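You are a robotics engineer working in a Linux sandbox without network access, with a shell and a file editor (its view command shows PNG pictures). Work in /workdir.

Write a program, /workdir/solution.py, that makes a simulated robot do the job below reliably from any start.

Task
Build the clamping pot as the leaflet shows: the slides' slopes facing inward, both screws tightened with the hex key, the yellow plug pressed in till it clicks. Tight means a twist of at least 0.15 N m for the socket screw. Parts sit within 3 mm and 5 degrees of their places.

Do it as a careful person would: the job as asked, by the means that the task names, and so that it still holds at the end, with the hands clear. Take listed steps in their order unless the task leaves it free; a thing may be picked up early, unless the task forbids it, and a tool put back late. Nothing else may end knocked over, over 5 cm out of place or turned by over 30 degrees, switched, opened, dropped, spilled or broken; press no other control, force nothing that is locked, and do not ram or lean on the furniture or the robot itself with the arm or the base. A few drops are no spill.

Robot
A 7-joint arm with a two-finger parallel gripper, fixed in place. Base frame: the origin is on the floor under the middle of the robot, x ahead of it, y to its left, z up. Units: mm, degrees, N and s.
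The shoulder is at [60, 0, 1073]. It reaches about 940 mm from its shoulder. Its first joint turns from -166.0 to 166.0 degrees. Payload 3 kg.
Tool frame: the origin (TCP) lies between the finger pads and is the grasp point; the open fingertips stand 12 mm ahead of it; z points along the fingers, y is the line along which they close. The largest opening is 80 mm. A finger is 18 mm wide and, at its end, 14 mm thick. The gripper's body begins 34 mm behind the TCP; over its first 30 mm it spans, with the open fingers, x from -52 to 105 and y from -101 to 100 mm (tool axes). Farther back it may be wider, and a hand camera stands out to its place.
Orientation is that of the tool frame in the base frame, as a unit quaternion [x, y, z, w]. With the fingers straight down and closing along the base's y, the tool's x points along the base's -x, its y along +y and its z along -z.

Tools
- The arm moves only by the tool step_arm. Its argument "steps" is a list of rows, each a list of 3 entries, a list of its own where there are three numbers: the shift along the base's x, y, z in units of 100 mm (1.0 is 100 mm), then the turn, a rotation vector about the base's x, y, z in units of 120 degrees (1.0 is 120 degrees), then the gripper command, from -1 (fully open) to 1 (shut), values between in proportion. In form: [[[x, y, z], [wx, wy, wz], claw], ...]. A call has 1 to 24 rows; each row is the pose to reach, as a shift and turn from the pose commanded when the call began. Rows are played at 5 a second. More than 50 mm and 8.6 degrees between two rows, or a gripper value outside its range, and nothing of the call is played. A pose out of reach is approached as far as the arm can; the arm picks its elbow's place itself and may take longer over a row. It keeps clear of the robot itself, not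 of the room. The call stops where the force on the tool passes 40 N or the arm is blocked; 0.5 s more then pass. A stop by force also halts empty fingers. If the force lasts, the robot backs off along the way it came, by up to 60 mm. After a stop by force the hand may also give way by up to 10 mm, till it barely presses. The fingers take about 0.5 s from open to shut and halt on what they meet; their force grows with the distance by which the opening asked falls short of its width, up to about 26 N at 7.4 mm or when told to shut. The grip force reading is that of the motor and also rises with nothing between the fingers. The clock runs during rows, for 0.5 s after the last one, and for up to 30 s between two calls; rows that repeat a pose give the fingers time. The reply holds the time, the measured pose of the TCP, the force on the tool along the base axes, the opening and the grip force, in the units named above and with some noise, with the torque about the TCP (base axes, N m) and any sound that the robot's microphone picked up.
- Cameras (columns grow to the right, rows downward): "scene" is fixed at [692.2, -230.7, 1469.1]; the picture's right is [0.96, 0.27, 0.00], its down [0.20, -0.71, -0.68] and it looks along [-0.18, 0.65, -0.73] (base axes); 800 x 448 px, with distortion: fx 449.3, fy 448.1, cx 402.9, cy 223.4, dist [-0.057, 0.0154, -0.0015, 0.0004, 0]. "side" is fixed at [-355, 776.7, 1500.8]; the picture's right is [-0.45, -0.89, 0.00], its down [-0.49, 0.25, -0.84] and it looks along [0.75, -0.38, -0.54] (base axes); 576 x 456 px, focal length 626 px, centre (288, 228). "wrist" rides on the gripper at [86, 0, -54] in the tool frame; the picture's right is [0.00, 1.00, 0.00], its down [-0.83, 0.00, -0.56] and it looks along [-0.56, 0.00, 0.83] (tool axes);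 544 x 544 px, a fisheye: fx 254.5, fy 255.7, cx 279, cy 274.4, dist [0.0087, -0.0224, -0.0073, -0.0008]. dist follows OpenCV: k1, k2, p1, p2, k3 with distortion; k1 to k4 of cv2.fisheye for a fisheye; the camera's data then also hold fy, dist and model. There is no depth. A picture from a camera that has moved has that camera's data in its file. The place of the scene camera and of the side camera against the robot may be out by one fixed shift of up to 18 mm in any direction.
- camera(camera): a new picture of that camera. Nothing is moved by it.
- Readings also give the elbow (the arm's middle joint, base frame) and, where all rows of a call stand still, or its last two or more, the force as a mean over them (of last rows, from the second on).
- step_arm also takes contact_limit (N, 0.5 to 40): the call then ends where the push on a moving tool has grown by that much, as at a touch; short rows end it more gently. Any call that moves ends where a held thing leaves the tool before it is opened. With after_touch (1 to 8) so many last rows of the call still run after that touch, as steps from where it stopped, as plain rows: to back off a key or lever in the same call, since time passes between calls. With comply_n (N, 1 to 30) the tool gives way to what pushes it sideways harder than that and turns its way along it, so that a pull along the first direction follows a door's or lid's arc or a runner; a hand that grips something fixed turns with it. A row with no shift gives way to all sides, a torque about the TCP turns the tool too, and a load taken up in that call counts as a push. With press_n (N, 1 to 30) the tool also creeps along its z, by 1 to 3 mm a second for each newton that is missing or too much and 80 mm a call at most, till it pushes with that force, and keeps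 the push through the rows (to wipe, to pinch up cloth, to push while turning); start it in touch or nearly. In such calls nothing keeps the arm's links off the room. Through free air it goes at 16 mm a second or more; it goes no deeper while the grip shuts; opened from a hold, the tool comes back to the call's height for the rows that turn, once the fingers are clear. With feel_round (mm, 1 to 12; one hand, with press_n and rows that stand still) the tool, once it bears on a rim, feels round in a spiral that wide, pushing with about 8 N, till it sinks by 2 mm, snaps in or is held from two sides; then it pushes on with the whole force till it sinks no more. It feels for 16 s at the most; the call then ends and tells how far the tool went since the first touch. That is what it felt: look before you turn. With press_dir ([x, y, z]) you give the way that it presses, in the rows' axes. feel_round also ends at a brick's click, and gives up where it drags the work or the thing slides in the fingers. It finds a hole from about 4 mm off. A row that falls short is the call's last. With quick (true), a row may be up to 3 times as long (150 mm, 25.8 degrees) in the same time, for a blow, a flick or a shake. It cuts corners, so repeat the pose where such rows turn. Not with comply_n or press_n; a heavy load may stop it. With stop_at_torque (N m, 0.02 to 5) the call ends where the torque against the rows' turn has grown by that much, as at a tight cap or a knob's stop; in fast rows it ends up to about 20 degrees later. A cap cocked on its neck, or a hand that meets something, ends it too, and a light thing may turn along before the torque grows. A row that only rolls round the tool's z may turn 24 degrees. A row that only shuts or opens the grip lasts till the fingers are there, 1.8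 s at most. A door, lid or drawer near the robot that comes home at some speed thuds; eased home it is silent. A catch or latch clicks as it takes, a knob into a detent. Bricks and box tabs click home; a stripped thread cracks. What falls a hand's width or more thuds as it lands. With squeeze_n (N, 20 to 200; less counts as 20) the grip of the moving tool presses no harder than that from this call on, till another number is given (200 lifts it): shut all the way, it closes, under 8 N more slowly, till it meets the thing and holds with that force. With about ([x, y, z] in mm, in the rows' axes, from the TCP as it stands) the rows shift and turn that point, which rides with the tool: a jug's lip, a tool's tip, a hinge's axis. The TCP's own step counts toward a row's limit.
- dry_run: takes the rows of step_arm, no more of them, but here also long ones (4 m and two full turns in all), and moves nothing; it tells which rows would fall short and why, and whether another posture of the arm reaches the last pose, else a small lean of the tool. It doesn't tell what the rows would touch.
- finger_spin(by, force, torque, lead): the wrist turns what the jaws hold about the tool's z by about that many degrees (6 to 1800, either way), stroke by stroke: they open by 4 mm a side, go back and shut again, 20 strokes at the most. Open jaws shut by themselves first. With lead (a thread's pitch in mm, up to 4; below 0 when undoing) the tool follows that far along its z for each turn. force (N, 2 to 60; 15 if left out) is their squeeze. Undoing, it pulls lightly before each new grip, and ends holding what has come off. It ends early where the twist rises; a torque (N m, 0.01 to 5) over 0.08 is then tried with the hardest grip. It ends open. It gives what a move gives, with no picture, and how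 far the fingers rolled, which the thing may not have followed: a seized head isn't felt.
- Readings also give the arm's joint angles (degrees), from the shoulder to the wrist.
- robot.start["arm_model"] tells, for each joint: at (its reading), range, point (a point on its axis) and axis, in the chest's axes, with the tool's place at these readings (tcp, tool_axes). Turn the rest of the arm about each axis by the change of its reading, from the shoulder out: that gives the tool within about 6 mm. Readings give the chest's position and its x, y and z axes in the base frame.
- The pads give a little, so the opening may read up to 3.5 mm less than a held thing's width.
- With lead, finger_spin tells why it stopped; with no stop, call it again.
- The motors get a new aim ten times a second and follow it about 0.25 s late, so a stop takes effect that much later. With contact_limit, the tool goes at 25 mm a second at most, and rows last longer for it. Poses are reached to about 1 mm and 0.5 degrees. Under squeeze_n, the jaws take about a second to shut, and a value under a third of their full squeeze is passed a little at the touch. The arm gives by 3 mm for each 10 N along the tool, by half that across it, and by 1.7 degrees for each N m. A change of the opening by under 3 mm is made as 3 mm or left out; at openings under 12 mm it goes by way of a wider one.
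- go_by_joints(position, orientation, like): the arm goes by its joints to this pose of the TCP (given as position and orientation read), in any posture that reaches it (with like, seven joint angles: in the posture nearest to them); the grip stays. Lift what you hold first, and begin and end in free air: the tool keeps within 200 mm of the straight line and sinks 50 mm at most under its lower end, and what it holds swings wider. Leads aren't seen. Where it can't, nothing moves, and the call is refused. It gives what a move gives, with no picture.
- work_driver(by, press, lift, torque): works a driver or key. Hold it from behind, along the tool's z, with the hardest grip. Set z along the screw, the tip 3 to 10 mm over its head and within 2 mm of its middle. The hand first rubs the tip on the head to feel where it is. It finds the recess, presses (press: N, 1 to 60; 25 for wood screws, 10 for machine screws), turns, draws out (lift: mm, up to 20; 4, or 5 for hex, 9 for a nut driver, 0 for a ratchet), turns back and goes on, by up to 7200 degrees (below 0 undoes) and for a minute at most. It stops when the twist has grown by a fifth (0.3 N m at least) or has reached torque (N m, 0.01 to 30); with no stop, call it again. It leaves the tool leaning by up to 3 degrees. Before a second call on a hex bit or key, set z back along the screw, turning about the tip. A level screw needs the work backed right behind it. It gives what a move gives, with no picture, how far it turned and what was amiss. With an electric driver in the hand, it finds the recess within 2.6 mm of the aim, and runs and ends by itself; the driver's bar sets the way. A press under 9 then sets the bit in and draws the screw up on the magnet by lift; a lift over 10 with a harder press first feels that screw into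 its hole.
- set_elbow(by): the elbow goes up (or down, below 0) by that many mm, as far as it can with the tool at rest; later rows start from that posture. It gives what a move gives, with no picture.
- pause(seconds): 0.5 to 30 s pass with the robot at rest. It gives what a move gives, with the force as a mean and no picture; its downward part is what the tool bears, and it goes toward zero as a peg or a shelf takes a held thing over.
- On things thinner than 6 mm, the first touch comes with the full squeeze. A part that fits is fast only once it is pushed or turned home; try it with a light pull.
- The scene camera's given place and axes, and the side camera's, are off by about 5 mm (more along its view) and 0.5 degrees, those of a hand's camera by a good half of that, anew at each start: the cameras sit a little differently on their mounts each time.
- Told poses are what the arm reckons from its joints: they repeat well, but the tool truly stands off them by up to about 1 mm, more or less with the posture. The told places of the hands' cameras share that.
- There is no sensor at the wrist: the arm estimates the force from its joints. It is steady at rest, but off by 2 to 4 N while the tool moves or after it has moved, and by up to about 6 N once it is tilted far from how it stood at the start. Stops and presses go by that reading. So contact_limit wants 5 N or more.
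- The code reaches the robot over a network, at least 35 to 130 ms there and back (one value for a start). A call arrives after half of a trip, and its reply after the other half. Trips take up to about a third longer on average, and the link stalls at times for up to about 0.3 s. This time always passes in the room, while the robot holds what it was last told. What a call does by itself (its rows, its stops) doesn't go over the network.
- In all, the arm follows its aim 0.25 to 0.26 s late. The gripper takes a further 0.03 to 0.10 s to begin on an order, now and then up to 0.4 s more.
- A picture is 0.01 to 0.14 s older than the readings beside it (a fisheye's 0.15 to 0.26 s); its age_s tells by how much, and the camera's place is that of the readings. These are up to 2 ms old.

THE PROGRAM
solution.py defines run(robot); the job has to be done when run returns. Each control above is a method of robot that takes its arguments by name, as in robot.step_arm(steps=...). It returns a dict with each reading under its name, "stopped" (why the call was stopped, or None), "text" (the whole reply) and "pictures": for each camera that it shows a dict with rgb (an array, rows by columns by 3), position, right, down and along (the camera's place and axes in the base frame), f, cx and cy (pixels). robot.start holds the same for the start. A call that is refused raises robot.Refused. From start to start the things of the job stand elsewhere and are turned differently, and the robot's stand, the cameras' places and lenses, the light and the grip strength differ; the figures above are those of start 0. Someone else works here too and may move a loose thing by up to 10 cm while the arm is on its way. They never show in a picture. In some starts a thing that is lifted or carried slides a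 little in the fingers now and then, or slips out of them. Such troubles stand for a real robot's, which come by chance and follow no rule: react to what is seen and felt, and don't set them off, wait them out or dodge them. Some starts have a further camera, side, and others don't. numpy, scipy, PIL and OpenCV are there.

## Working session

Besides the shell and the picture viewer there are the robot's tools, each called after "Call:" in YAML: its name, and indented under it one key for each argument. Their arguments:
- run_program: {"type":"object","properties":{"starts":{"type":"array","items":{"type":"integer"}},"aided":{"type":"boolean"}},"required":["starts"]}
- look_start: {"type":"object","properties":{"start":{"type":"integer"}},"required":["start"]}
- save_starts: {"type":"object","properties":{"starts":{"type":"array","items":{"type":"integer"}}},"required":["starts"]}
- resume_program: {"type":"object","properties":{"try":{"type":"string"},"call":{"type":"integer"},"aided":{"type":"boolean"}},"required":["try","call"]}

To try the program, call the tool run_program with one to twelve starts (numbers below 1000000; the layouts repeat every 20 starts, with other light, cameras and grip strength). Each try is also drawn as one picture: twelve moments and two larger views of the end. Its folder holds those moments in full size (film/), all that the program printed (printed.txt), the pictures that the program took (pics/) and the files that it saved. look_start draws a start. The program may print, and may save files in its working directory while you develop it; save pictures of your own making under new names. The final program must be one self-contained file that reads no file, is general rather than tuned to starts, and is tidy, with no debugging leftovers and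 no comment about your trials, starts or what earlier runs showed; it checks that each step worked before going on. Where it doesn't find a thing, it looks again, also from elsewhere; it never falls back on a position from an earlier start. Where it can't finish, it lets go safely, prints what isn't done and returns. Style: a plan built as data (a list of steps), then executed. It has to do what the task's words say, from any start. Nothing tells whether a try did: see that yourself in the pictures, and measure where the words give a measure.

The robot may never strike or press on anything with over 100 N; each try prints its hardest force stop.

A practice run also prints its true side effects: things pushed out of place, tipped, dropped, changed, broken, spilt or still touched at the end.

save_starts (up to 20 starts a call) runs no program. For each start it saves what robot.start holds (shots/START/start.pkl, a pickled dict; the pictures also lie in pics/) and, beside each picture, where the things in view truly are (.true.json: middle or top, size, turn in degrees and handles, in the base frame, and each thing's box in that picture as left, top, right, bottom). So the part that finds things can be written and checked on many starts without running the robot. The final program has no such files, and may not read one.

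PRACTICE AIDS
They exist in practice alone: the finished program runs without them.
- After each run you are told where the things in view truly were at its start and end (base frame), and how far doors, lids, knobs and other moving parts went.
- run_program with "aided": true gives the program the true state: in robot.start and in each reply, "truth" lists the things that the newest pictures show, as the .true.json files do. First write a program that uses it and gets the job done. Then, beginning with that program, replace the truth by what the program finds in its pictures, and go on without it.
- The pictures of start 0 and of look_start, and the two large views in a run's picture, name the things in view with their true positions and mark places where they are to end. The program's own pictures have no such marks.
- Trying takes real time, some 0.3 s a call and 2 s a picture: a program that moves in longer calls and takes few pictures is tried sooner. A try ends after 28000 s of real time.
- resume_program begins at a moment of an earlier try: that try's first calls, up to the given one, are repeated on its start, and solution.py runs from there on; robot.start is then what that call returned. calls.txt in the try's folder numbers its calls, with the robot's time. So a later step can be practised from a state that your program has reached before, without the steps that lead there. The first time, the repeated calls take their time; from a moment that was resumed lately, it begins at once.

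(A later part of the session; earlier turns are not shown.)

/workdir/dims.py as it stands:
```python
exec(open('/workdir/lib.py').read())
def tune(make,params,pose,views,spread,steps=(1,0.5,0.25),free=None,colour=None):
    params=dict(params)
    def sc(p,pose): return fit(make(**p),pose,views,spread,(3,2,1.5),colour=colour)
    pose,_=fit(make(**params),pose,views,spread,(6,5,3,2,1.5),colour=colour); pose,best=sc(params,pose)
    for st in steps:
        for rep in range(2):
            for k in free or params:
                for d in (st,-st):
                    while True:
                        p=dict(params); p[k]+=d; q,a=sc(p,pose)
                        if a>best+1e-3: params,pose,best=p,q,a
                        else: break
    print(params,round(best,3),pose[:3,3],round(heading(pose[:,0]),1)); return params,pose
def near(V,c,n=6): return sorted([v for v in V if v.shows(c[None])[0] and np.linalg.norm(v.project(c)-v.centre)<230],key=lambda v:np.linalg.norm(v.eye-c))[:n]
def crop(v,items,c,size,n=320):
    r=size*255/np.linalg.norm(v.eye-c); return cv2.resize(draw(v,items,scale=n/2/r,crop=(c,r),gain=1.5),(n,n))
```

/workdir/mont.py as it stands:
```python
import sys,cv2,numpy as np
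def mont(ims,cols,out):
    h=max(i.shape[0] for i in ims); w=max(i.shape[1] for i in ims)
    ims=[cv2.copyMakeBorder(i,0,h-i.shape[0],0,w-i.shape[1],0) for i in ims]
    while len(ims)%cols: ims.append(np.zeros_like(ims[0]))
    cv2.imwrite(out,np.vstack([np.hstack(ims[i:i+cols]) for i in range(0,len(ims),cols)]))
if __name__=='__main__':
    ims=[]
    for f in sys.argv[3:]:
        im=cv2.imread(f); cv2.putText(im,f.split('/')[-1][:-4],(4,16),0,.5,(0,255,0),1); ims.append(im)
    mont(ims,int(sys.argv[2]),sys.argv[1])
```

```bash
cd /workdir && sed -n 1525,1875p solution.py
```

```text
TALL_PARTS, SMALL_PARTS = ["cover", "key", "plug", "bush"], ["slide", "spring", "screw", "pin"]


class Mishap(Exception):
    """Something went wrong that a new try may put right."""


class Trouble(Exception):
    """Something that the robot could not put right."""


class Bench:
    """What the robot knows of the bench, and how it gets to know it."""

    def __init__(self, robot):
        self.arm = Arm(robot)
        self.fixtures, self.loose, self.views = {}, [], []
        self.fitted = []        # the parts that are in the pot, in the housing's axes
        self.load = None        # the part in the fingers, in the tool's axes
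        self.known = False      # whether the list of loose parts is up to date
        self.searches = 0       # how many surveys there have been since a part was last taken
        self.letdowns = []      # parts that could not be taken where they seemed to be
        self.key_yaw = None     # the heading of the key's handle when it was first seen standing

    @property
    def housing(self):
        return self.fixtures["housing"].pose

    @property
    def floor(self):
        """The height of the bench's top."""
        return self.fixtures["bench"].pose[2, 3] if self.fixtures else BENCH_GUESS

    def in_pot(self, kind):
        return [part for part in self.fitted if part.kind is kind]

    def count(self, kind):
        return len(self.in_pot(kind))

    def built(self):
        return [Thing(part.kind, self.housing @ part.pose) for part in self.fitted]

    def supports(self):
        """The things that parts can lie on, and all else that stands on the bench."""
        things = self.things()
        supports = [thing for thing in things if thing.kind.name in ("bench", "housing", "tray", "mat", "cover")]
        return supports, [thing for thing in things if thing not in supports]

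    def things(self, but=None):
        return [*self.fixtures.values(), *self.built(), *(thing for thing in self.loose if thing is not but)]

    def listed(self, kind):
        return [thing for thing in self.loose if thing.kind is kind]

    def key_rooms(self):
        """Where the key's handle may be. Till it has been seen, that is over either end of the tray."""
        twins = turns(180)[:2 if self.key_yaw is None else 1] if "tray" in self.fixtures else []
        return [Thing(KINDS["key's room"], self.fixtures["tray"].pose @ twin) for twin in twins]

    def room(self, *others):
        """What the hand has to keep clear of on its way."""
        return Room([*self.things(), *self.key_rooms(), *others])

    def free_places(self, but):
        """Open places before the housing where a part can be put down, the handiest first.

        The tray's front end tells how far the bench is sure to go.
        """
        def ahead(points):
            return (centre - points) @ self.fixtures.get("leaflet", tray).pose[:3, 1]

        def cost(place):
            awkward = abs(np.linalg.norm(place - SHOULDER) - 600) - 3 * np.linalg.norm(place - centre)
            return awkward + ahead(place) + 5 * max(0, ahead(place) - front)

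        tray, room, centre = self.fixtures["tray"], Room(self.things(but)), self.housing[:3, 3] - Z * HOUSING_HEIGHT
        front = ahead(tray.corners).max()
        places = [place for radius in (150, 190) for place in ring(radius, 24, centre) if 0 < ahead(place) < front + 30]
        return sorted((place for place in places if room.clearance(ELBOW_ROOM, pose_of(place), Z, 1) >= 1), key=cost)

    def travel(self, goal, exactly=True):
        def path():
            return route(self.room(), arm.aim, goal, arm.opening, self.load, self.housing[2, 3] + 45)

        arm = self.arm
        arm.raise_elbow()
        if not arm.reaches(*(poses := path())):
            arm.unwind()
            poses = path()
        arrived = arm.move(*poses, step=30 if self.load else 45, settle=2, dwell=1)
        if not arrived and (exactly or "out of reach" not in arm.text):
            self.known = False
            raise Mishap(arm.stopped or "the arm fell short")

    def look_from(self, poses):
        views = []
        self.arm.grip(80)
        while poses:
            poses = sorted(poses, key=lambda pose: len(between(self.arm.aim, pose)))
            self.travel(poses.pop(0), exactly=False)
            views.append(self.arm.look())
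        return views

    def find_housing(self):
        """Looks where the first pictures suggest, and then all round the robot."""
        arm = self.arm
        places = kit_guesses([View(picture) for picture in arm.robot.start["pictures"].values()])[:4]
        looks = [(place, 300) for place in places] + [(level(angle) * 620, 400) for angle in range(120, -121, -30)]
        for place, distance in looks:
            place = np.r_[place[:2], BENCH_GUESS + HOUSING_HEIGHT]
            pose = arm.pose_to_see(place, heading(place - SHOULDER), 5, distance)
            if strain(pose) < 0:
                arm.move(shifted(pose, Z * max(0, arm.aim[2, 3] - pose[2, 3])), pose, settle=2)
                housing = find_housing(arm.look(), place, 330)
                if housing is not None and self.calibrate(housing):
                    return
        raise Trouble("the housing was not found")

    def calibrate(self, housing):
        """Looks at the housing from all sides, which tells its place and the camera's."""
        arm, centre, views = self.arm, housing[:3, 3], []
        for yaw, tilt, distance in ROUND_VIEWS:
            pose = arm.pose_to_see(centre, heading(centre - SHOULDER) + yaw, tilt, distance)
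            if strain(pose) < 0:
                arm.move(pose, settle=2)
                views.append(arm.look())
        sightings = [(view, find_housing(view, centre, 80, heading(housing[:, 0]))) for view in views]
        sightings = [pair for pair in sightings if pair[1] is not None]
        if len(sightings) < 3:
            return False
        arm.mount, housing = calibrate(*zip(*sightings), arm.mount)
        for view in views:
            view.pose = view.tool @ arm.mount
        self.views = views
        self.fixtures = {"bench": Thing(KINDS["bench"], shifted(housing, -Z * HOUSING_HEIGHT)),
                         "housing": Thing(KINDS["housing"], housing)}
        return True

    def favour(self, tray):
        """How much speaks for a tray pose: the orange handle over its holder at first, and later how it lay before."""
        if self.key_yaw is not None:
            return tray[:3, 0] @ self.fixtures["tray"].pose[:3, 0]
        handle = grid(Thing(KINDS["key's room"], tray).middle, 32, 4)
        return 2 * votes(self.views, handle, colour_at("orange")).mean()

    def find_fixtures(self):
        fixtures = self.fixtures
        known = [fixtures["housing"]]
        leaflet = find_leaflet(self.views, self.housing) or fixtures.get("leaflet")
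        known += [leaflet] if leaflet else []
        slabs = [find_slab(KINDS[name], self.views, self.housing, known, self.favour) for name in ("tray", "mat")]
        for thing in (leaflet, *slabs):
            if thing:
                fixtures[thing.kind.name] = thing
        if leaflet and "mat" in fixtures:
            mat = fixtures["mat"].pose[:3, 3] - Z * MAT_HEIGHT
            outward = leaflet.pose[:3, 0] * np.sign(leaflet.pose[:3, 0] @ (mat - self.housing[:3, 3]))
            fixtures["other job"] = Thing(KINDS["other job"], upright(mat + OWN_SPACE * outward, heading(outward)))

    def look_at(self, spots, targets, distance, earlier, times, least, subjects=()):
        """New pictures, till the spots have been seen that many times from about that distance."""
        possible = [self.arm.view_from(pose) for pose in view_poses(self.arm, self.room(*subjects), targets, distance)]
        hiders = [thing for thing in self.things() if thing not in subjects]
        chosen = choose_views(earlier, possible, spots, hiders, times, 1.2 * distance, least)
        return self.look_from([view.tool for view in chosen])

    def scan(self, margin, distance, times):
        """Takes pictures till the bench is well seen out to that far from the kit, and finds the fixtures in them."""
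        points = grid(self.housing[:3, 3] * (1, 1, 0), 600, 20)
        kit = [thing for name, thing in self.fixtures.items() if name in ("housing", "tray", "mat")]
        away = 20 * ndimage.distance_transform_edt(heights(kit, points) == 0)
        points[..., 2] = heights(list(self.fixtures.values()), points)
        in_reach = np.linalg.norm(points[..., :2] - SHOULDER[:2], axis=2) < 900
        wanted = in_reach & (away <= margin + 70 * (3 - len(kit))) & (points[..., 2] < self.floor + 65)
        targets = points[::4, ::4][wanted[::4, ::4]] * (1, 1, 0) + Z * self.floor
        self.views += self.look_at(points[wanted] + 6 * Z, targets, distance, self.views, times, 3.0)
        self.find_fixtures()

    def look_closely(self, part):
        """Pictures of the part from near by, and from different sides."""
        radius, views = part.kind.radius, []
        spots = part.middle + ring(0.7 * radius, 6) + Z * 0.5 * (part.corners[:, 2].max() - part.middle[2])
        for distance in 110 + radius * np.array([1, 3, 6]):
            views += self.look_at(spots, [part.middle], distance, views, 2.5, 0.3, [part])
            rays = [view.eye - part.middle for view in views]
            if any(angle_between(*pair) > 25 for pair in itertools.combinations(rays, 2)):
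                break
        return views

    def confirm(self, part):
        """A part that is not on the list, as close pictures show it. If it is not there, its score tells so.

        Shadows spoil close pictures more than far ones, so its earlier score still counts if it is found unmoved.
        """
        kind, views = part.kind, self.look_closely(part)
        if len(views) < 2:
            return replace(part, score=0)
        found = detect(kind, views, part.middle, 25 + kind.radius, *self.supports(), part.score < LIKELY)
        seen = examine(best_of([*found[:1], settle(kind, part.pose, views, self.things())]), views, self.things())
        if seen.score > 0.12 and alike(seen, part, 3, 15):
            seen.score = max(seen.score, (seen.score + part.score) / 2)
        return seen

    def credible(self, part):
        """After fruitless searches, even a faint match is worth a try."""
        return part.score > POSSIBLE * 0.86 ** max(0, self.searches - 1)

    def doubt(self, part):
        """How often such a part could not be taken from that place."""
        return sum(np.linalg.norm(other.middle - part.middle) < 8 for other in self.letdowns if other.kind is part.kind)

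    def take_stock(self, names, thorough):
        """Lists the loose parts of these kinds. If thorough, it takes a close look at those that are in doubt."""
        self.loose = [thing for thing in self.loose if thing.kind.name not in names]
        for kind in (KINDS[name] for name in names):
            missing, parts = kind.count - self.count(kind), []
            found = detect(kind, self.views, self.housing[:3, 3], 420, *self.supports(), thorough) if missing else []
            for part in sorted(found, key=self.doubt)[:missing + 3]:
                if sum(other.score > min(LIKELY, 1.5 * part.score) for other in parts) < missing:
                    seen = self.confirm(part) if thorough and (part.score < LIKELY or self.doubt(part)) else part
                    if not self.credible(seen):
                        self.letdowns += [part] * thorough
                    elif not any(overlap(seen, other) for other in parts):
                        parts.append(seen)
            self.loose += sorted(parts, key=lambda part: 0.1 * self.doubt(part) - part.score)[:missing]
        for key in filter(stands, self.listed(KINDS["key"])):
            self.note_key(key)

    def note_key(self, key):
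        if self.key_yaw is None:
            self.key_yaw = heading(key.pose[:, 0])

    def survey(self):
        """Finds the fixtures and all loose parts. After a fruitless time it looks farther, and from more sides."""
        again, self.searches = self.searches, self.searches + 1
        if again > 5:
            raise Trouble("something is missing or out of reach")
        if self.fixtures:
            self.views = []
        else:
            self.find_housing()
            self.find_fixtures()
        self.scan(50, 260, 1)
        if not all(name in self.fixtures for name in ("tray", "mat", "leaflet")):
            self.scan(120 + 40 * again, 260, 2)
        if "tray" not in self.fixtures:
            raise Mishap("the tray was not found")
        for handle in [room.middle for room in self.key_rooms()]:
            self.views += self.look_at(ring(25, 6, handle + 14 * Z), [handle], 200, self.views, 2.5, 0.5)
        self.find_fixtures()
        self.take_stock(TALL_PARTS, False)
        self.scan(90 + 40 * again, 190, 2.5 + 0.5 * min(again, 2))
        self.take_stock(TALL_PARTS + SMALL_PARTS, False)
        for name in TALL_PARTS + SMALL_PARTS:
            parts = [part for part in self.listed(KINDS[name]) if part.score > LIKELY and not self.doubt(part)]
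            if len(parts) + self.count(KINDS[name]) < KINDS[name].count:
                self.take_stock([name], True)
        self.known = True


# ---------------------------------------------------------------- building the pot

@dataclass
class Fitting:
    """Where the parts of one kind go, and how they get there."""
    kind: Kind
    seats: list             # their poses in the axes of the base
    lead: list              # the offsets from the seat (outward, up) that they pass; at the last one they are let go
    most_lean: float        # of the tool as it brings them
    slack: float            # how far short of each offset they may stop
    feel: float = 3.0       # how far round they are felt into their hole if they stop sooner
    base: str = "housing"


# Heights above the housing: the top of a loose screw, the key's tip in a tight one, the top of the seated plug.
HEAD_TOP, TIGHT_TIP, PLUG_TOP = 32.0, 25.5, 43.5


def outward(seat):
    return level(heading(seat[:3, 3]))


class Job(Bench):
    """The steps of the job."""

    def __init__(self, robot):
        super().__init__(robot)
        self.upset = False      # whether the hand has yet to be freed after a mishap
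        self.taken = None       # the move by which the load was taken
        self.width = None       # the opening as the fingers closed on it
        self.tight = []
        self.clicked = False
        self.key_as_found = False

    # ------------------------------------------------------------ taking and letting go

    def choose(self, kind, moves_of):
        """A part of that kind that is really there, and a move for it that the arm can make."""
        def urgency(part):
            return np.linalg.norm((part.middle - self.housing[:3, 3])[:2]) > 80, self.doubt(part), part.rest

        for listed in sorted(self.listed(kind), key=urgency):
            self.loose.remove(listed)
            part = self.confirm(listed)
            if not self.credible(part):
                self.letdowns.append(listed)
                break
            self.loose.insert(0, part)
            moves = iter(moves_of(part))
            tried = list(itertools.islice(moves, 2 * self.doubt(part)))
            for move in itertools.chain(itertools.islice(moves, 12), tried):
                end = move.goal @ inverse(move.held)
                if self.arm.reaches(shifted(move.tool, move.way[-1]), move.tool, shifted(end, 40 * Z), end):
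                    return part, move
            self.letdowns.append(part)
        self.known = False
        raise Mishap(f"no {kind.name} could be taken")

    def close_on(self, part, move):
        def fail(reason):
            self.letdowns.append(part)
            raise Mishap(f"{reason} the {part.kind.name}")

        arm = self.arm
        arm.grip(move.opening)
        self.travel(shifted(move.tool, move.way[-1]))
        seen = settle(part.kind, part.pose, [arm.look()], self.things(part), (0.7, 0.7, 0.1, 0.1, 0.1, 1))
        if seen.score < 0.2 and not self.doubt(part):
            fail("the camera lost sight of")
        tool = shifted(move.tool, (seen.middle - part.middle).clip(-1.5, 1.5) * (seen.score > POSSIBLE))
        way = [shifted(tool, shift) for shift in move.way]
        if not arm.creep(*way[-2::-1], tool):
            if np.linalg.norm(arm.pose[:3, 3] - tool[:3, 3]) > 2.5:
                self.known = self.doubt(part) != 1
                arm.move(*(pose for pose in way if pose[2, 3] > arm.pose[2, 3]), step=15)
                fail("the fingers met something beside")
            arm.move(shifted(arm.pose, 0.6 * Z))
        arm.grip(0)
        if abs(arm.opening + 1 - move.width) > 2.5:
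            self.known = arm.opening > 3
            arm.grip(move.opening)
            arm.move(*way, step=15)
            fail("the fingers did not close on")
        self.loose.remove(part)
        miss = carry(inverse(arm.pose), tool[:3, 3]) * (1, 0, 1)
        self.taken = replace(move, tool=tool, held=shifted(move.held, miss))
        self.load, self.width, self.searches, arm.heard = Thing(part.kind, self.taken.held), arm.opening, 0, ""

    def take(self, part, move):
        self.close_on(part, move)
        self.arm.move(*(shifted(self.taken.tool, shift) for shift in move.way), step=15)
```

```bash
cd /workdir && sed -n 1875,2202p solution.py
```

```text
        self.arm.move(*(shifted(self.taken.tool, shift) for shift in move.way), step=15)
        self.check_grip()

    def holding(self):
        return self.load is not None and self.arm.opening > self.width - 3 and "left the tool" not in self.arm.text

    def check_grip(self):
        if not self.holding():
            raise Mishap(f"the {self.load.kind.name} slipped out")

    def lead_in(self, poses, slack, feel):
        """Creeps through the poses with the load, going on from wherever it touches. Returns whether it got there."""
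        arm = self.arm
        arm.move(poses[0], step=8, settle=2)
        offset = (poses[0] - arm.pose)[:3, 3].clip(-1, 1) * (np.linalg.norm(arm.force) < 6)
        for pose in poses[1:]:
            self.check_grip()
            arm.creep(shifted(pose, offset))
            if feel and self.holding() and arm.pose[2, 3] > pose[2, 3] + slack:
                arm.play([arm.aim] * 4, press_n=9, feel_round=feel, press_dir=[0, 0, -1])
            self.check_grip()
            if arm.pose[2, 3] > pose[2, 3] + slack:
                return False
            if arm.stopped:
                offset = (arm.pose - pose)[:3, 3] * (1, 1, 0)
        return True

    def let_go(self):
        """Opens the fingers a little and draws them up. Returns the part as it was when they opened."""
        arm = self.arm
        part, self.load = Thing(self.load.kind, arm.pose @ self.load.pose), None
        if arm.force[2] > 6:
            arm.move(arm.pose)
        arm.grip(self.width + 1 + RELEASE)
        arm.move(shifted(arm.aim, 45 * Z), step=15)
        return part

    def put_back(self):
        """Returns the load to where it was taken. The key is turned across, so that it leaves the plug free."""
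        move, kind = self.taken, self.load.kind
        if kind is KINDS["key"] and stands(Thing(kind, move.tool @ move.held)):
            self.check_key()
            tray, grip = self.fixtures["tray"].pose, inverse(self.load.pose)
            self.insert(KEY_BACK, min(KEY_BACK.seats, key=lambda seat: strain(tray @ seat @ grip)))
        else:
            self.travel(shifted(move.tool, move.way[-1]))
            self.lead_in([shifted(move.tool, shift) for shift in (*move.way[::-1], 0.5 * Z)], 9, 4 * bool(kind.nests))
        self.loose.insert(0, self.let_go())

    def recover(self):
        """Gets the hand into the open, and puts back what it still holds."""
        arm, dropped = self.arm, self.load and not self.holding()
        arm.move(shifted(arm.aim, Z * max(10, self.floor + 110 - arm.aim[2, 3])), step=15)
        if dropped or self.load and not self.holding():
            self.load, self.known = None, False
        if self.load:
            self.put_back()
            self.letdowns.append(self.loose[0])
        self.upset = False

    def withdraw(self):
        """Leaves whatever is still in the fingers on what is under it, and lifts the hand clear."""
        arm = self.arm
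        if self.holding():
            arm.creep(shifted(arm.aim, Z * (self.floor - arm.aim[2, 3])))
            self.let_go()
        arm.move(shifted(arm.aim, Z * max(0, self.floor + 250 - arm.aim[2, 3])))

    # ------------------------------------------------------------ fitting parts

    def see(self, name, view):
        """The housing's or the tray's pose as the view shows it, which takes out the error of the arm's posture."""
        fixture = self.fixtures[name]
        shape = COVER if name == "housing" and self.count(KINDS["cover"]) else fixture.shape
        hiders = [thing for thing in (*self.built(), *self.loose) if thing.shape is not shape]
        hiders.append(Thing(self.load.kind, view.tool @ self.load.pose))
        narrow, wide = ((1, 1, 0.5, 0.1, 0.1, 0.4), (3, 2, 1.5)), ((5, 5, 0.5, 0.1, 0.1, 3), (12, 8, 5, 3, 2, 1.5))
        for spread, windows in (narrow, wide):
            pose, agree = fit(shape, fixture.pose, [view], spread, windows, hiders)
            if agree > 0.35:
                if np.linalg.norm(change_between(fixture.pose, pose)) > 2:
                    fixture.pose = pose
                return pose
        self.known = False
        raise Mishap(f"the {name} is not where it stood")

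    def insert(self, fitting, seat):
        """Carries the load to a seat and leads it in."""
        def path(base):
            grip = inverse(self.load.pose)
            return [base @ shifted(seat, away * outward(seat) + up * Z) @ grip for away, up in fitting.lead]

        self.travel(shifted(path(self.fixtures[fitting.base].pose)[0], 8 * Z))
        self.check_grip()
        if not self.lead_in(path(self.see(fitting.base, self.arm.look())), fitting.slack, fitting.feel):
            raise Mishap(f"the {fitting.kind.name} did not go in")

    def bring(self, fitting, seats):
        """Brings a part into one of the seats and returns that seat, or puts it down where it can be held better."""
        kind, drop, base = fitting.kind, fitting.lead[-1][1] * Z, self.fixtures[fitting.base].pose

        def moves_of(part):
            goals = [shifted(base @ seat, drop) for seat in seats]
            places = self.free_places(part)[:2 + self.doubt(part)]
            return Planner(self.things(part)).choices(part, goals, fitting.most_lean, places)

        part, move = self.choose(kind, moves_of)
        self.take(part, move)
        if move.settled is not None:
            tool = move.goal @ inverse(self.load.pose)
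            self.travel(shifted(tool, 25 * Z))
            self.lead_in([shifted(tool, 12 * Z), tool], np.inf, 0)
            self.let_go()
            self.loose.insert(0, Thing(kind, move.settled))
            return None
        seat = inverse(base) @ shifted(move.goal, -drop)
        self.insert(fitting, seat)
        self.let_go()
        return seat

    def fit_part(self, fitting):
        """Fits one part, and looks whether it is in its seat."""
        kind = fitting.kind
        free = [seat for seat in fitting.seats
                if not any(alike(Thing(kind, seat), part, 5, 180) for part in self.in_pot(kind))]
        if (seat := self.bring(fitting, free)) is None:
            return
        meant, self.known = Thing(kind, self.housing @ seat), False
        views = self.look_closely(meant)
        seen = examine(settle(kind, meant.pose, views, self.things(), (1.5, 1.5, 1.5, 4, 4, 4)), views, self.things())
        self.known = seen.score > 0.15
        if not self.known or not alike(seen, meant, 4.5, 14):
            self.loose.insert(0, seen)
            raise Mishap(f"the {kind.name} is not in its seat")
        self.fitted.append(Thing(kind, seat))

    # ------------------------------------------------------------ the key and the plug

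    def key_moves(self, key):
        """Moves that take a standing key by its handle, from straight above, and turn it to the way it first stood."""
        if not stands(key):
            return []
        handle, yaw, held = carry(key.pose, KEY_GRIP * Z), heading(key.pose[:, 0]), pose_of(KEY_GRIP * Z, DOWN)
        self.note_key(key)
        twists = 0, wrap(self.key_yaw - yaw, 180)
        pairs = [[pose_of(handle, tool_turn(yaw + flip + twist)) for twist in twists] for flip in (0, 180)]
        pairs.sort(key=lambda pair: (len(between(*pair)), max(map(strain, pair))))
        return [Move(start, [(KEY_DEPTH + 20) * Z], 40, 18.5, held, end @ held) for start, end in pairs]

    def fallen_keys(self):
        return [key for key in self.listed(KINDS["key"]) if not stands(key)]

    def key_is_out(self):
        """Whether the key is in the hand, or lies where it may yet be picked up."""
        in_hand = self.load is not None and self.load.kind is KINDS["key"]
        return in_hand or any(self.doubt(key) < 3 for key in self.fallen_keys())

    def stand_key_up(self):
        if (seat := self.bring(KEY_UP, KEY_UP.seats)) is not None:
            self.loose.append(Thing(KINDS["key"], self.fixtures["tray"].pose @ seat))

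    def see_key(self, view):
        """Finds by its black tip how far the key has swung in the fingers, and returns that angle."""
        def match(swung):
            pose = view.tool @ pose_of(rotation=turn(Y * swung)) @ self.taken.held
            points, steps = colour_steps(view, KEY_TIP, "black", pose, (), 1.5)
            bands = (steps[abs(points[:, 2] - height) < half] for height, half in ((0, 1), (5, 3), (13, 5)))
            end, *sides = (band.sum() / max(6, len(band)) for band in bands)
            return end * ramp(min(sides), 0.05, 0.25)

        swung = max(np.arange(-12, 12.1, 0.2), key=match)
        swung *= match(swung) > 0.15
        self.load = Thing(self.load.kind, pose_of(rotation=turn(Y * swung)) @ self.taken.held)
        return swung

    def key_over(self, tip, yaw):
        """The tool pose that has the key's tip at that point."""
        return pose_of(tip - tool_turn(yaw) @ self.load.pose[:3, 3], tool_turn(yaw))

    def check_key(self):
        """Looks at the key's tip with bare cover behind it. Returns the view, and how far the key has swung."""
        yaw = heading(self.housing[:3, 3] - SHOULDER) + 45
        yaw += wrap(heading(self.housing[:, 0]) - yaw, 90)
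        self.travel(self.key_over(self.housing[:3, 3] + 26 * level(yaw) + (COVER_DISC + 35) * Z, yaw))
        self.check_grip()
        view = self.arm.look()
        return view, self.see_key(view)

    def set_key(self, hole):
        """Brings the key's tip a little over a screw's head."""
        view, swung = self.check_key()
        if abs(swung) > 1.8:
            raise Mishap("the key has swung in the fingers")
        tip = carry(self.see("housing", view), (*hole, HEAD_TOP + 6))
        above = self.key_over(tip, heading(self.housing[:3, 3] - SHOULDER) + 45)
        self.arm.move(shifted(above, 10 * Z), above, step=6, settle=2)
        self.check_grip()

    def draw_key(self, rise):
        """Lifts the key out of the socket. If it sticks, the twist that is left in it is eased."""
        arm = self.arm
        above = arm.aim[:3, 3] + rise * Z
        for limit in (12, 12, 16, 25):
            if arm.move(pose_of(above, arm.aim[:3, :3]), step=2, contact_limit=limit):
                return
            arm.move(nudged(arm.pose, np.array([0, 0, -0.5, 0, 0, 1.5])))
        raise Mishap("the key sticks in the screw")

    def tighten(self):
        """Tightens one screw, once the key is in the hand."""
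        if self.fallen_keys():
            return self.stand_key_up()
        if not self.load:
            return self.take(*self.choose(KINDS["key"], self.key_moves))
        arm, hole, misses = self.arm, SCREW_HOLES[len(self.tight)], 0
        for _ in range(8):
            self.set_key(hole)
            arm.read(arm.robot.work_driver(by=3600, press=10, lift=5, torque=0.6))
            arm.lose_aim()
            tip, why = carry(inverse(self.housing) @ arm.pose, self.load.pose[:3, 3])[2], arm.stopped or ""
            self.check_grip()
            self.draw_key(max(4, HEAD_TOP + 10 - tip))
            if ("twist" in why or "torque" in why) and tip < TIGHT_TIP:
                return self.tight.append(hole)
            misses = misses + 1 if why else 0
            if misses == 3:
                break
        raise Mishap("the key did not get the screw tight")

    def return_key(self):
        return self.put_back() if self.load else self.stand_key_up()

    def restore_key(self):
        """Twists the key in its holder till it is seen to stand as it did at first."""
        if self.fallen_keys():
            return self.stand_key_up()
        key, move = self.choose(KINDS["key"], self.key_moves)
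        self.key_as_found = abs(wrap(heading(key.pose[:, 0]) - self.key_yaw, 180)) < 10
        if not self.key_as_found:
            self.close_on(key, move)
            self.arm.move(pose_of(self.arm.aim[:3, 3], (move.goal @ inverse(move.held))[:3, :3]), settle=2)
            self.loose.append(self.let_go())

    def press_plug(self):
        arm, centre = self.arm, self.housing[:3, 3]
        tool = pose_of(centre + Z * (PLUG_TOP + 12), tool_turn(heading(centre - SHOULDER)))
        arm.grip(16)
        self.travel(shifted(tool, 12 * Z))
        arm.creep(shifted(tool, Z))
        for force in (24, 30):
            arm.play([arm.aim] * 12, press_n=force)
            self.clicked = "snap" in arm.heard or "click" in arm.heard
            if self.clicked:
                break
        arm.move(shifted(arm.aim, 30 * Z), step=10, settle=2)
        if not self.clicked:
            raise Mishap("the plug did not click")


# ---------------------------------------------------------------- the plan

CHANNELS = [upright((0, 0, 0), yaw) for yaw in range(0, 360, 90)]
BUSH_IN = Fitting(KINDS["bush"], [pose_of((0, 0, -12.5))], [(0, 20), (0, 0.5)], 45, slack=9)
SLIDES_IN = Fitting(KINDS["slide"], [channel @ pose_of((25.9, 0, 0.5)) for channel in CHANNELS],
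                    [(5, 14), (5, 2), (0, 2), (0, 0.7)], 15, slack=2.5)
SPRINGS_IN = Fitting(KINDS["spring"], [channel @ pose_of((47.9, 0, 0.5), turn(90 * Y)) for channel in CHANNELS],
                     [(6, 20), (6, 9), (-2, 9), (-2, 2.7)], 15, slack=2.5, feel=0)
PINS_IN = Fitting(KINDS["pin"], [pose_of((*hole, -11.5)) for hole in DOWEL_HOLES], [(0, 19), (0, 0.5)], 55, slack=8)
COVER_ON = Fitting(KINDS["cover"], [np.eye(4)], [(0, 26), (0, 0.3)], 25, slack=12)
SCREWS_IN = Fitting(KINDS["screw"], [pose_of((*hole, -1)) for hole in SCREW_HOLES], [(0, 26), (0, 4)], 55, slack=10)
PLUG_IN = Fitting(KINDS["plug"], [pose_of((0, 0, 25.8))], [(0, 14), (0, 1.5)], 45, slack=2.5)
KEY_BACK = Fitting(KINDS["key"], [upright((*KEY_HOLDER, -18), yaw) for yaw in (0, 180)],
                   [(0, KEY_DEPTH + 12), (0, 0.5)], 0, slack=14, feel=5, base="tray")
KEY_UP = Fitting(KINDS["key"], KINDS["key"].nests[::4],
                 [(0, KEY_DEPTH + 10), (0, 18)], 55, slack=8, feel=5, base="tray")


@dataclass(eq=False)
class Step:
    title: str
    action: Callable        # gets the step a bit further
    done: Callable
    tries: int              # how many actions it may take in all


def fitting_step(title, fitting):
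    kind, count = fitting.kind, fitting.kind.count
    return Step(title, lambda job: job.fit_part(fitting), lambda job: job.count(kind) == count, 15 + 8 * count)


PLAN = [
    Step("free the hand", Job.recover, lambda job: not job.upset, 60),
    Step("find the parts", Job.survey, lambda job: job.known, 40),
    fitting_step("put the bush into the bore", BUSH_IN),
    fitting_step("put the slides into the channels, slopes inward", SLIDES_IN),
    fitting_step("put the springs behind the slides", SPRINGS_IN),
    fitting_step("put the pins into the green holes", PINS_IN),
    fitting_step("put the cover on the pins", COVER_ON),
    fitting_step("put the screws into their holes", SCREWS_IN),
    Step("tighten both screws with the hex key", Job.tighten, lambda job: len(job.tight) == len(SCREW_HOLES), 24),
    Step("put the key back", Job.return_key, lambda job: not job.key_is_out(), 12),
    fitting_step("put the plug into the cover", PLUG_IN),
    Step("press the plug in till it clicks", Job.press_plug, lambda job: job.clicked, 3),
    Step("leave the key as it stood", Job.restore_key, lambda job: job.key_as_found, 12),
]


def run(robot):
    """Always works on the first step that is not done, so that a mishap leads back to the steps that put it right."""
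    job, tries = Job(robot), collections.Counter()
    while to_do := [step for step in PLAN if not step.done(job)]:
        step = to_do[0]
        tries[step] += 1
        try:
            if tries[step] > step.tries:
                raise Trouble("it did not work after many tries")
            step.action(job)
            if step.done(job):
                print(f"Done: {step.title}.")
        except (Mishap, robot.Refused) as mishap:
            print(f"Mishap: {mishap}.")
            job.upset = True
        except Exception as trouble:        # a Trouble, or anything unforeseen
            print(f"Stopped: {trouble}. Not done: {'; '.join(step.title for step in to_do)}.")
            with contextlib.suppress(Mishap, robot.Refused):
                job.recover()
            break
    job.withdraw()
```

```bash
cd /workdir && cat devrun.py; cat ed.py; ls runs | tail -30; cat runs/036_start178/printed.txt
```

```text
# dev wrapper: logs key numbers to dev.txt and view data to log.pkl; solution.py = exec of this file
exec(open('/workdir/lib.py').read())
import traceback,builtins
LOG=[]; _run=run; T0=time.time(); J=[None]; OUT=open('dev.txt','w'); TR=[]; NC=[0]
def P(*a): builtins.print(f'[{J[0].arm.reply["t"]:.0f} c{NC[0]} #{len(LOG)}]',*a,flush=True,file=OUT)
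def print(*a):
    P('>>',*a)
    if not a[0].startswith('Done'): builtins.print(*a)
def r1(x): return np.round(x,1).tolist()
def tru(t):
    c=[x for x in TR if t.kind.name in x['name']]
    return min(c,key=lambda x:np.linalg.norm(x['centre']-t.middle)) if c else None
def _look(a):
    r=a.robot.camera(camera='wrist'); p=r['pictures']['wrist']; j=J[0]
    fr=sys._getframe(1); names=[]
    while fr and len(names)<6:
        if fr.f_code.co_name!='g': names.append(fr.f_code.co_name)
        fr=fr.f_back
    TR[:]=r.get('truth') or []
    if j.load and TR:
        t=Thing(j.load.kind,a.pose@j.load.pose); x=tru(t)
        if x: P('  held',t.kind.name,'true-believed(tool)',r1((np.array(x['centre'])-t.middle)@a.pose[:3,:3]),'tilt',x['tilt'],'%.0f'%angle_between(t.pose[:3,2],Z),'w',a.opening)
    LOG.append(dict(truth=list(TR),pic={k:v for k,v in p.items() if k!='rgb'},tool=a.pose,w=a.opening,tag='/'.join(names),call=NC[0],load=j.load and (j.load.kind.name,j.load.pose),
        fixtures={k:t.pose for k,t in j.fixtures.items()},loose=[(t.kind.name,t.pose,t.score) for t in j.loose],fitted=[(t.kind.name,t.pose) for t in j.fitted]))
    return View(p,a.pose,a.opening,a.mount)
Arm.look=_look
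def wrap_(cls,name,after):
    f=getattr(cls,name)
    def g(self,*a,**k):
        r=f(self,*a,**k); after(self,r,*a); return r
    setattr(cls,name,g)
    for s in PLAN:
        if s.action is f: s.action=g
_init=Bench.__init__
import os
RES=json.load(open('/workdir/resume.json')) if os.path.exists('/workdir/resume.json') else None
def init(self,robot):
    if RES: robot.start={**robot.start,'pictures':robot.camera(camera='wrist')['pictures']}
    _init(self,robot); J[0]=self
_jinit=Job.__init__
def jinit(j,robot):
    _jinit(j,robot)
    if RES:
        d=pickle.load(open(f'/workdir/runs/{RES["run"]}/log.pkl','rb')); e=d['views'][RES['view']]; j.arm.mount=d['mount']
        j.fixtures={k:Thing(KINDS[k],p) for k,p in e['fixtures'].items()}; j.loose=[Thing(KINDS[n],p,sc) for n,p,sc in e['loose']]
        j.fitted=[Thing(KINDS[n],p) for n,p in e['fitted']]; exec(RES.get('code',''))
Job.__init__=jinit
Bench.__init__=init
def inH(p): return carry(inverse(J[0].housing),p)
def tl(p): return '%.0f/%.0f'%(np.degrees(np.arcsin(p[2,0])),np.degrees(np.arcsin(p[2,1])))
wrap_(Bench,'survey',lambda j,r:P('survey',len(j.fixtures),' '.join(f'{t.kind.name[:3]}{t.rest}:{t.score*100:.0f}' for t in j.loose)))
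wrap_(Bench,'confirm',lambda j,r,p:P('confirm',p.kind.name,r1(p.middle),r.rest,'%.2f'%r.score,r1(r.middle-p.middle),'lean %.0f'%angle_between(r.pose[:3,2],Z),tru(r) and r1(tru(r)['centre']-r.middle)))
wrap_(Job,'choose',lambda j,r,*a:P('move',tl(r[1].tool),'->',tl(r[1].goal@inverse(r[1].held)),'w',r[1].width,r1(r[1].opening),'cost %.1f'%r[1].cost,'stage' if r[1].settled is not None else '', 'ways',len(r[1].way)))
wrap_(Job,'close_on',lambda j,r,p,m:P('took w',j.width,j.arm.opening,r1(j.load.pose[:3,3]-m.held[:3,3])))
_grip=Arm.grip
def grip(a,o):
    _grip(a,o)
    if o==0: P('  closed to',a.opening)
Arm.grip=grip
wrap_(Job,'see_key',lambda j,r,v:P('  key swing',r1(r)))
wrap_(Job,'put_back',lambda j,r:P('put back'))
_settle=settle
def settle(kind,pose,views,things,spread=FLAT):
    r=_settle(kind,pose,views,things,spread); n=sys._getframe(1).f_code.co_name
    if n in('close_on','fit_part'):
        c=change_between(pose,r.pose); c[:3]=r.middle-carry(pose,kind.middle); R=J[0].arm.pose[:3,:3] if n=='close_on' else J[0].housing[:3,:3]
        P('  ',n,kind.name,'%.2f'%r.score,r1(c[:3]@R),np.round(c[3:]@R).tolist(),n!='close_on' and tru(r) and ('true',r1((tru(r)['centre']-carry(pose,kind.middle))@R),tru(r)['tilt']))
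    return r
_examine=examine
def examine(part,views,things):
    r=_examine(part,views,things)
    if r is not part: P('   examine: other pose %.2f>%.2f'%(r.score,part.score),r1(r.middle-part.middle),'lean %.0f'%angle_between(r.pose[:3,2],Z))
    return r
_fit=fit
def fit(shape,pose,views,*a,**k):
    r=_fit(shape,pose,views,*a,**k); n=sys._getframe(1).f_code.co_name
    if n=='see': P('  ',n,'%.2f'%r[1],r1(change_between(pose,r[0])))
    return r
_read=Arm.read
def read(a,reply):
    _read(a,reply)
    if 'turned' in a.text: open('driver.txt','a').write(a.text+'\n----\n')
    if J[0] and sys._getframe(1).f_code.co_name in ('unwind','raise_elbow'): P('  ',sys._getframe(1).f_code.co_name,reply['joint angles'])
    elif J[0] and (a.stopped or re.search('heard|out of reach|turned|first touch',a.text)):
        j=J[0]; P('  STOP',(a.stopped or '')[:60],'|',' '.join(l[:120] for l in a.text.split('\n') if re.search('heard|out of reach|turned|first touch|amiss|recess|slip',l)),'F',r1(a.force),'w',a.opening,'at',r1(inH((a.pose@j.load.pose if j.load else a.pose)[:3,3])) if j.fixtures else '')
Arm.read=read
_let=Job.let_go
def let_go(j):
    p=j.arm.pose@j.load.pose; P('let go at',r1(inH(p[:3,3])),'F',r1(j.arm.force),'w',j.arm.opening); return _let(j)
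Job.let_go=let_go
class Counted:
    def __init__(s,r): s.r=r; s.start=r.start; s.Refused=r.Refused
    def __getattr__(s,n):
        f=getattr(s.r,n)
        def call(**k): NC[0]+=1; return f(**k)
        return call
def run(robot):
    try: _run(Counted(robot))
    except BaseException: P(traceback.format_exc()); raise
    finally:
        P('END cpu %.0f wall %.0f peak MB %d'%(time.process_time(),time.time()-T0,__import__('resource').getrusage(0).ru_maxrss//1024))
        pickle.dump(dict(views=LOG,mount=J[0].arm.mount),open('log.pkl','wb'))
def sub(f,a,b,n=1):
    f=f if '.' in f else __import__('glob').glob(f'/workdir/src/{f}*')[0]
    s=open(f).read(); assert s.count(a)>=1,(f,a); open(f,'w').write(s.replace(a,b) if n==0 else s.replace(a,b,n))
def cut(f,a,b,new):
    f=f if '.' in f else __import__('glob').glob(f'/workdir/src/{f}*')[0]
    s=open(f).read(); i=s.index(a); j=s.index(b,i) if b else len(s); open(f,'w').write(s[:i]+new+s[j:])
033_start167
033_start168
033_start169
033_start170
034_start161
035_start168
036_start171
036_start172
036_start173
036_start175
036_start176
036_start177
036_start178
036_start179
036_start180
036_start181
036_start182
036_start183
037_start173
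037_start178
037_start184
037_start185
037_start186
037_start187
037_start188
037_start189
037_start190
037_start191
037_start192
037_start193
Done: find the parts.
Done: put the bush into the bore.
Done: put the slides into the channels, slopes inward.
Done: put the springs behind the slides.
Done: put the pins into the green holes.
Done: put the cover on the pins.
Mishap: the camera lost sight of the screw.
Done: free the hand.
Mishap: no screw could be taken.
Done: free the hand.
Done: find the parts.
Mishap: no screw could be taken.
Done: free the hand.
Done: find the parts.
Mishap: no screw could be taken.
Done: free the hand.
Done: find the parts.
Mishap: no screw could be taken.
Done: free the hand.
Done: find the parts.
Done: put the screws into their holes.
Done: tighten both screws with the hex key.
Done: put the key back.
Done: put the plug into the cover.
Done: press the plug in till it clicks.
Done: leave the key as it stood.
```

```bash
cd /workdir && cat lib.py; sed -n 1,60p evalplan.py; wc -l runs/036_start178/calls.txt; head -5 runs/036_start178/calls.txt; ls runs/036_start178
```

```text
import re,copy,glob,pickle,json,sys,time
for _f in sorted(glob.glob('/workdir/'+__import__('os').environ.get('SRC','src')+'/*.py')): exec(compile(open(_f).read(),_f,'exec'))
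np.set_printoptions(precision=2,suppress=True,linewidth=200)
sys.path.insert(0,'/workdir')
from mont import mont
def draw(view,items,scale=2,crop=None,gain=1.4,things=(),outline=False):
    im=cv2.resize(np.clip(view.image[...,::-1]*gain,0,255).astype(np.uint8),None,fx=scale,fy=scale,interpolation=cv2.INTER_CUBIC)
    for shape,pose in items:
        P,_=shape.edges_from(carry(inverse(pose),view.eye),outline)
        P=carry(pose,P)
        P=P[view.shows(P,things)]
        for u in (view.project(P)+.5)*scale-.5: cv2.circle(im,(int(round(u[0])),int(round(u[1]))),1 if scale>1.2 else 0,(255,0,255),-1)
    if crop is not None:
        c=(view.project(np.array(crop[0],float))*scale).astype(int); r=int(crop[1]*scale)
        im=cv2.copyMakeBorder(im,r,r,r,r,0)[max(c[1],0):c[1]+2*r,max(c[0],0):c[0]+2*r]
    return np.ascontiguousarray(im)
TRUTHS={int(k):v for k,v in json.load(open('/workdir/truths.json')).items()}
def true(s,name): return [t for t in TRUTHS[s%20] if name in t['name']]
def load(s):
    d=pickle.load(open(glob.glob(f'/workdir/runs/00[56]_start{s}/views.pkl')[0],'rb'))
    return [View(v['pic'],v['tool'],v['w'],d['mount']) for v in d['views']],d
def runviews(run):
    d=pickle.load(open(glob.glob(f'/workdir/runs/{run}*/views.pkl')[0],'rb'))
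    V=[View(v['pic'],v['tool'],v['w'],d['mount']) for v in d['views']]
    for v,e in zip(V,d['views']): v.tag=e['tag']
    return V,d
def tcpcrop(v,size=320,r=95,items=(),z=8): return cv2.resize(draw(v,items,scale=4,crop=(carry(v.tool,Z*z),r),gain=1.4),(size,size),interpolation=cv2.INTER_AREA)
def survey(s):
    d=pickle.load(open(glob.glob(f'/workdir/runs/01[56]_start{s%20+20}/views.pkl')[0],'rb'))
    V=[View(v['pic'],v['tool'],v['w'],d['mount']) for v in d['views']]
    return V,{k:Thing(KINDS[k],p) for k,p in d['fixtures'].items()}
def dataset(run):
    d=pickle.load(open(glob.glob(f'/workdir/runs/{run}/views.pkl')[0],'rb'))
    V=[View(v['pic'],v['tool'],v['w'],d['mount']) for v in d['views']]
    for v,e in zip(V,d['views']): v.tag=e['tag']
    b=Bench.__new__(Bench); b.arm=Arm.__new__(Arm); b.arm.mount=d['mount']; b.fitted=[]; b.load=None
    b.fixtures={k:Thing(KINDS[k],p) for k,p in d['fixtures'].items()}; b.views=[v for v in V[1:] if v.tag=='scan']
    b.loose=[Thing(KINDS[n],p,sc) for n,p,sc in d.get('loose',[])]
    return b,V
def log(run):
    d=pickle.load(open(glob.glob(f'/workdir/runs/{run}/log.pkl')[0],'rb')); files=sorted(glob.glob(f'/workdir/runs/{run}/pics/*_wrist.png'),key=lambda f:int(f.split('/')[-1].split('_')[0]))[1:]
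    class L(list):
        def __getitem__(s,i):
            if isinstance(i,slice): return [s[k] for k in range(*i.indices(len(s)))]
            e=list.__getitem__(s,i)
            if 'view' not in e:
                p=dict(e['pic'],rgb=cv2.imdecode(e['pic']['jpg'],1) if 'jpg' in e['pic'] else cv2.imread(files[i])[...,::-1].copy()); v=View(p,e['tool'],e['w'],d['mount']); v.e=e; v.tag=e['tag']; e['view']=v
            return e['view']
    V=L(d['views']); V.raw=d['views']; return V
def bench_at(v):
    e=v.e; b=Job.__new__(Job); b.arm=Arm.__new__(Arm); b.arm.mount=inverse(v.tool)@v.pose; b.arm.first_picture=dict(e['pic'],rgb=v.image); b.arm.pose=b.arm.aim=v.tool; b.arm.opening=e['w']
    b.fixtures={k:Thing(KINDS[k],p) for k,p in e['fixtures'].items()}; b.loose=[Thing(KINDS[n],p,sc) for n,p,sc in e['loose']]
    b.fitted=[Thing(KINDS[n],p) for n,p in e['fitted']]; b.load=e['load'] and Thing(KINDS[e['load'][0]],e['load'][1]); return b
def tr(v,name): return [(x['centre'],x['tilt'],x['yaw']) for x in v.e.get('truth',[]) if name in x['name']]
exec(open('/workdir/dims.py').read())
import os
from multiprocessing import Pool
cv2.setNumThreads(1)
def stock(s):
    f=f'/workdir/cache/stock{s}.pkl'
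    if not os.path.exists(f):
        V,F=survey(s); sup=list(F.values()); others=[]
        for n in ['cover','key','plug','bush','slide','spring','screw']:
            found=detect(KINDS[n],V,F['housing'].pose[:3,3],400,sup,others)
            T=true(s,n)
            others+=[t for t in found if not T or n=='key' or min(np.linalg.norm(np.array(u['centre'])-t.middle) for u in T)<8][:KINDS[n].count]
        for t in true(s,'pin'): others.append(Thing(KINDS['pin'],upright(np.array(t['centre'])-15*Z,heading(F['tray'].pose[:,0]))))
        pickle.dump(({k:t.pose for k,t in F.items()},[(t.kind.name,t.pose) for t in others]),open(f,'wb'))
    F,L=pickle.load(open(f,'rb'))
    return {k:Thing(KINDS[k],p) for k,p in F.items()},[Thing(KINDS[n],p) for n,p in L]
FIT={f.kind.name:f for f in (BUSH_IN,SLIDES_IN,SPRINGS_IN,PINS_IN,COVER_ON,SCREWS_IN,PLUG_IN)}
SEATS={n:[shifted(p,f.lead[-1][1]*Z) for p in f.seats] for n,f in FIT.items()}
def places_of(F,L):
    b=Bench.__new__(Bench); b.fixtures=F; b.fitted=[]; b.loose=L; return b.free_places(None)
def desc(m):
    a,b=m.tool,m.goal@inverse(m.held)
    t=lambda p:np.degrees(np.arcsin(p[2,0]))
    return f"{t(a):.0f}/{t(b):.0f}"+('w%d'%m.width if m.width in(22,33) else '')+('s%.0f'%((m.opening-m.width)%6*4) if (m.opening-m.width)%6>.1 else '')+('n' if m.opening-m.width<8 else '')+('A' if len(m.way)>1 else '')
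def one(s):
    F,L=stock(s); H=F['housing'].pose; fitted=[]; out=[]; t0=time.time()
    for n,seats in SEATS.items():
        k=KINDS[n]; free=[H@p for p in seats]; o=[]
        for part in sorted([t for t in L if t.kind is k],key=lambda t:-t.rest if n!='screw' else t.pose[2,2]):
            L.remove(part); P=Planner([*F.values(),*fitted,*L]); txt=''
            places=places_of(F,fitted+L)[:2]
            for hop in range(5):
                m=next(P.choices(part,free,FIT[n].most_lean,places),None)
                if not m: txt+='FAIL'+str(part.rest)+str(carry(inverse(H),part.middle).round()); break
                if m.settled is None:
                    txt+=desc(m); g=min(free,key=lambda g:np.linalg.norm(carry(g,k.middle)-carry(m.goal,k.middle))); free=[x for x in free if x is not g]; fitted.append(Thing(k,g)); break
                new=Thing(k,m.settled); txt+=f'r{part.rest}>{new.rest}:'+desc(m)+' '; part=new
            else: txt+='LOOP'
            o.append(txt)
        o=[x for x in o if x.replace('-','').replace('1/','0/')!='0/0']
        if any(x!='0/0' and x!='-0/0' and x!='0/-0' and x!='-0/-0' for x in o): out.append(n[:3]+' '+', '.join(o))
    return f'{s} {time.time()-t0:.0f}s '+' | '.join(out).replace('-0','0')
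if __name__=='__main__':
  os.makedirs('/workdir/cache',exist_ok=True)
  S=[int(x) for x in sys.argv[1].split(',')] if sys.argv[1]!='all' else range(20)
  with Pool(2) as p:
    for l in p.imap(one,S): print(l,flush=True)
1253 runs/036_start178/calls.txt
1 3.0 s step_arm
2 3.0 s camera
3 4.8 s step_arm
4 4.8 s camera
5 8.2 s step_arm
calls.txt
film
film.png
pics
printed.txt
solution.py
```

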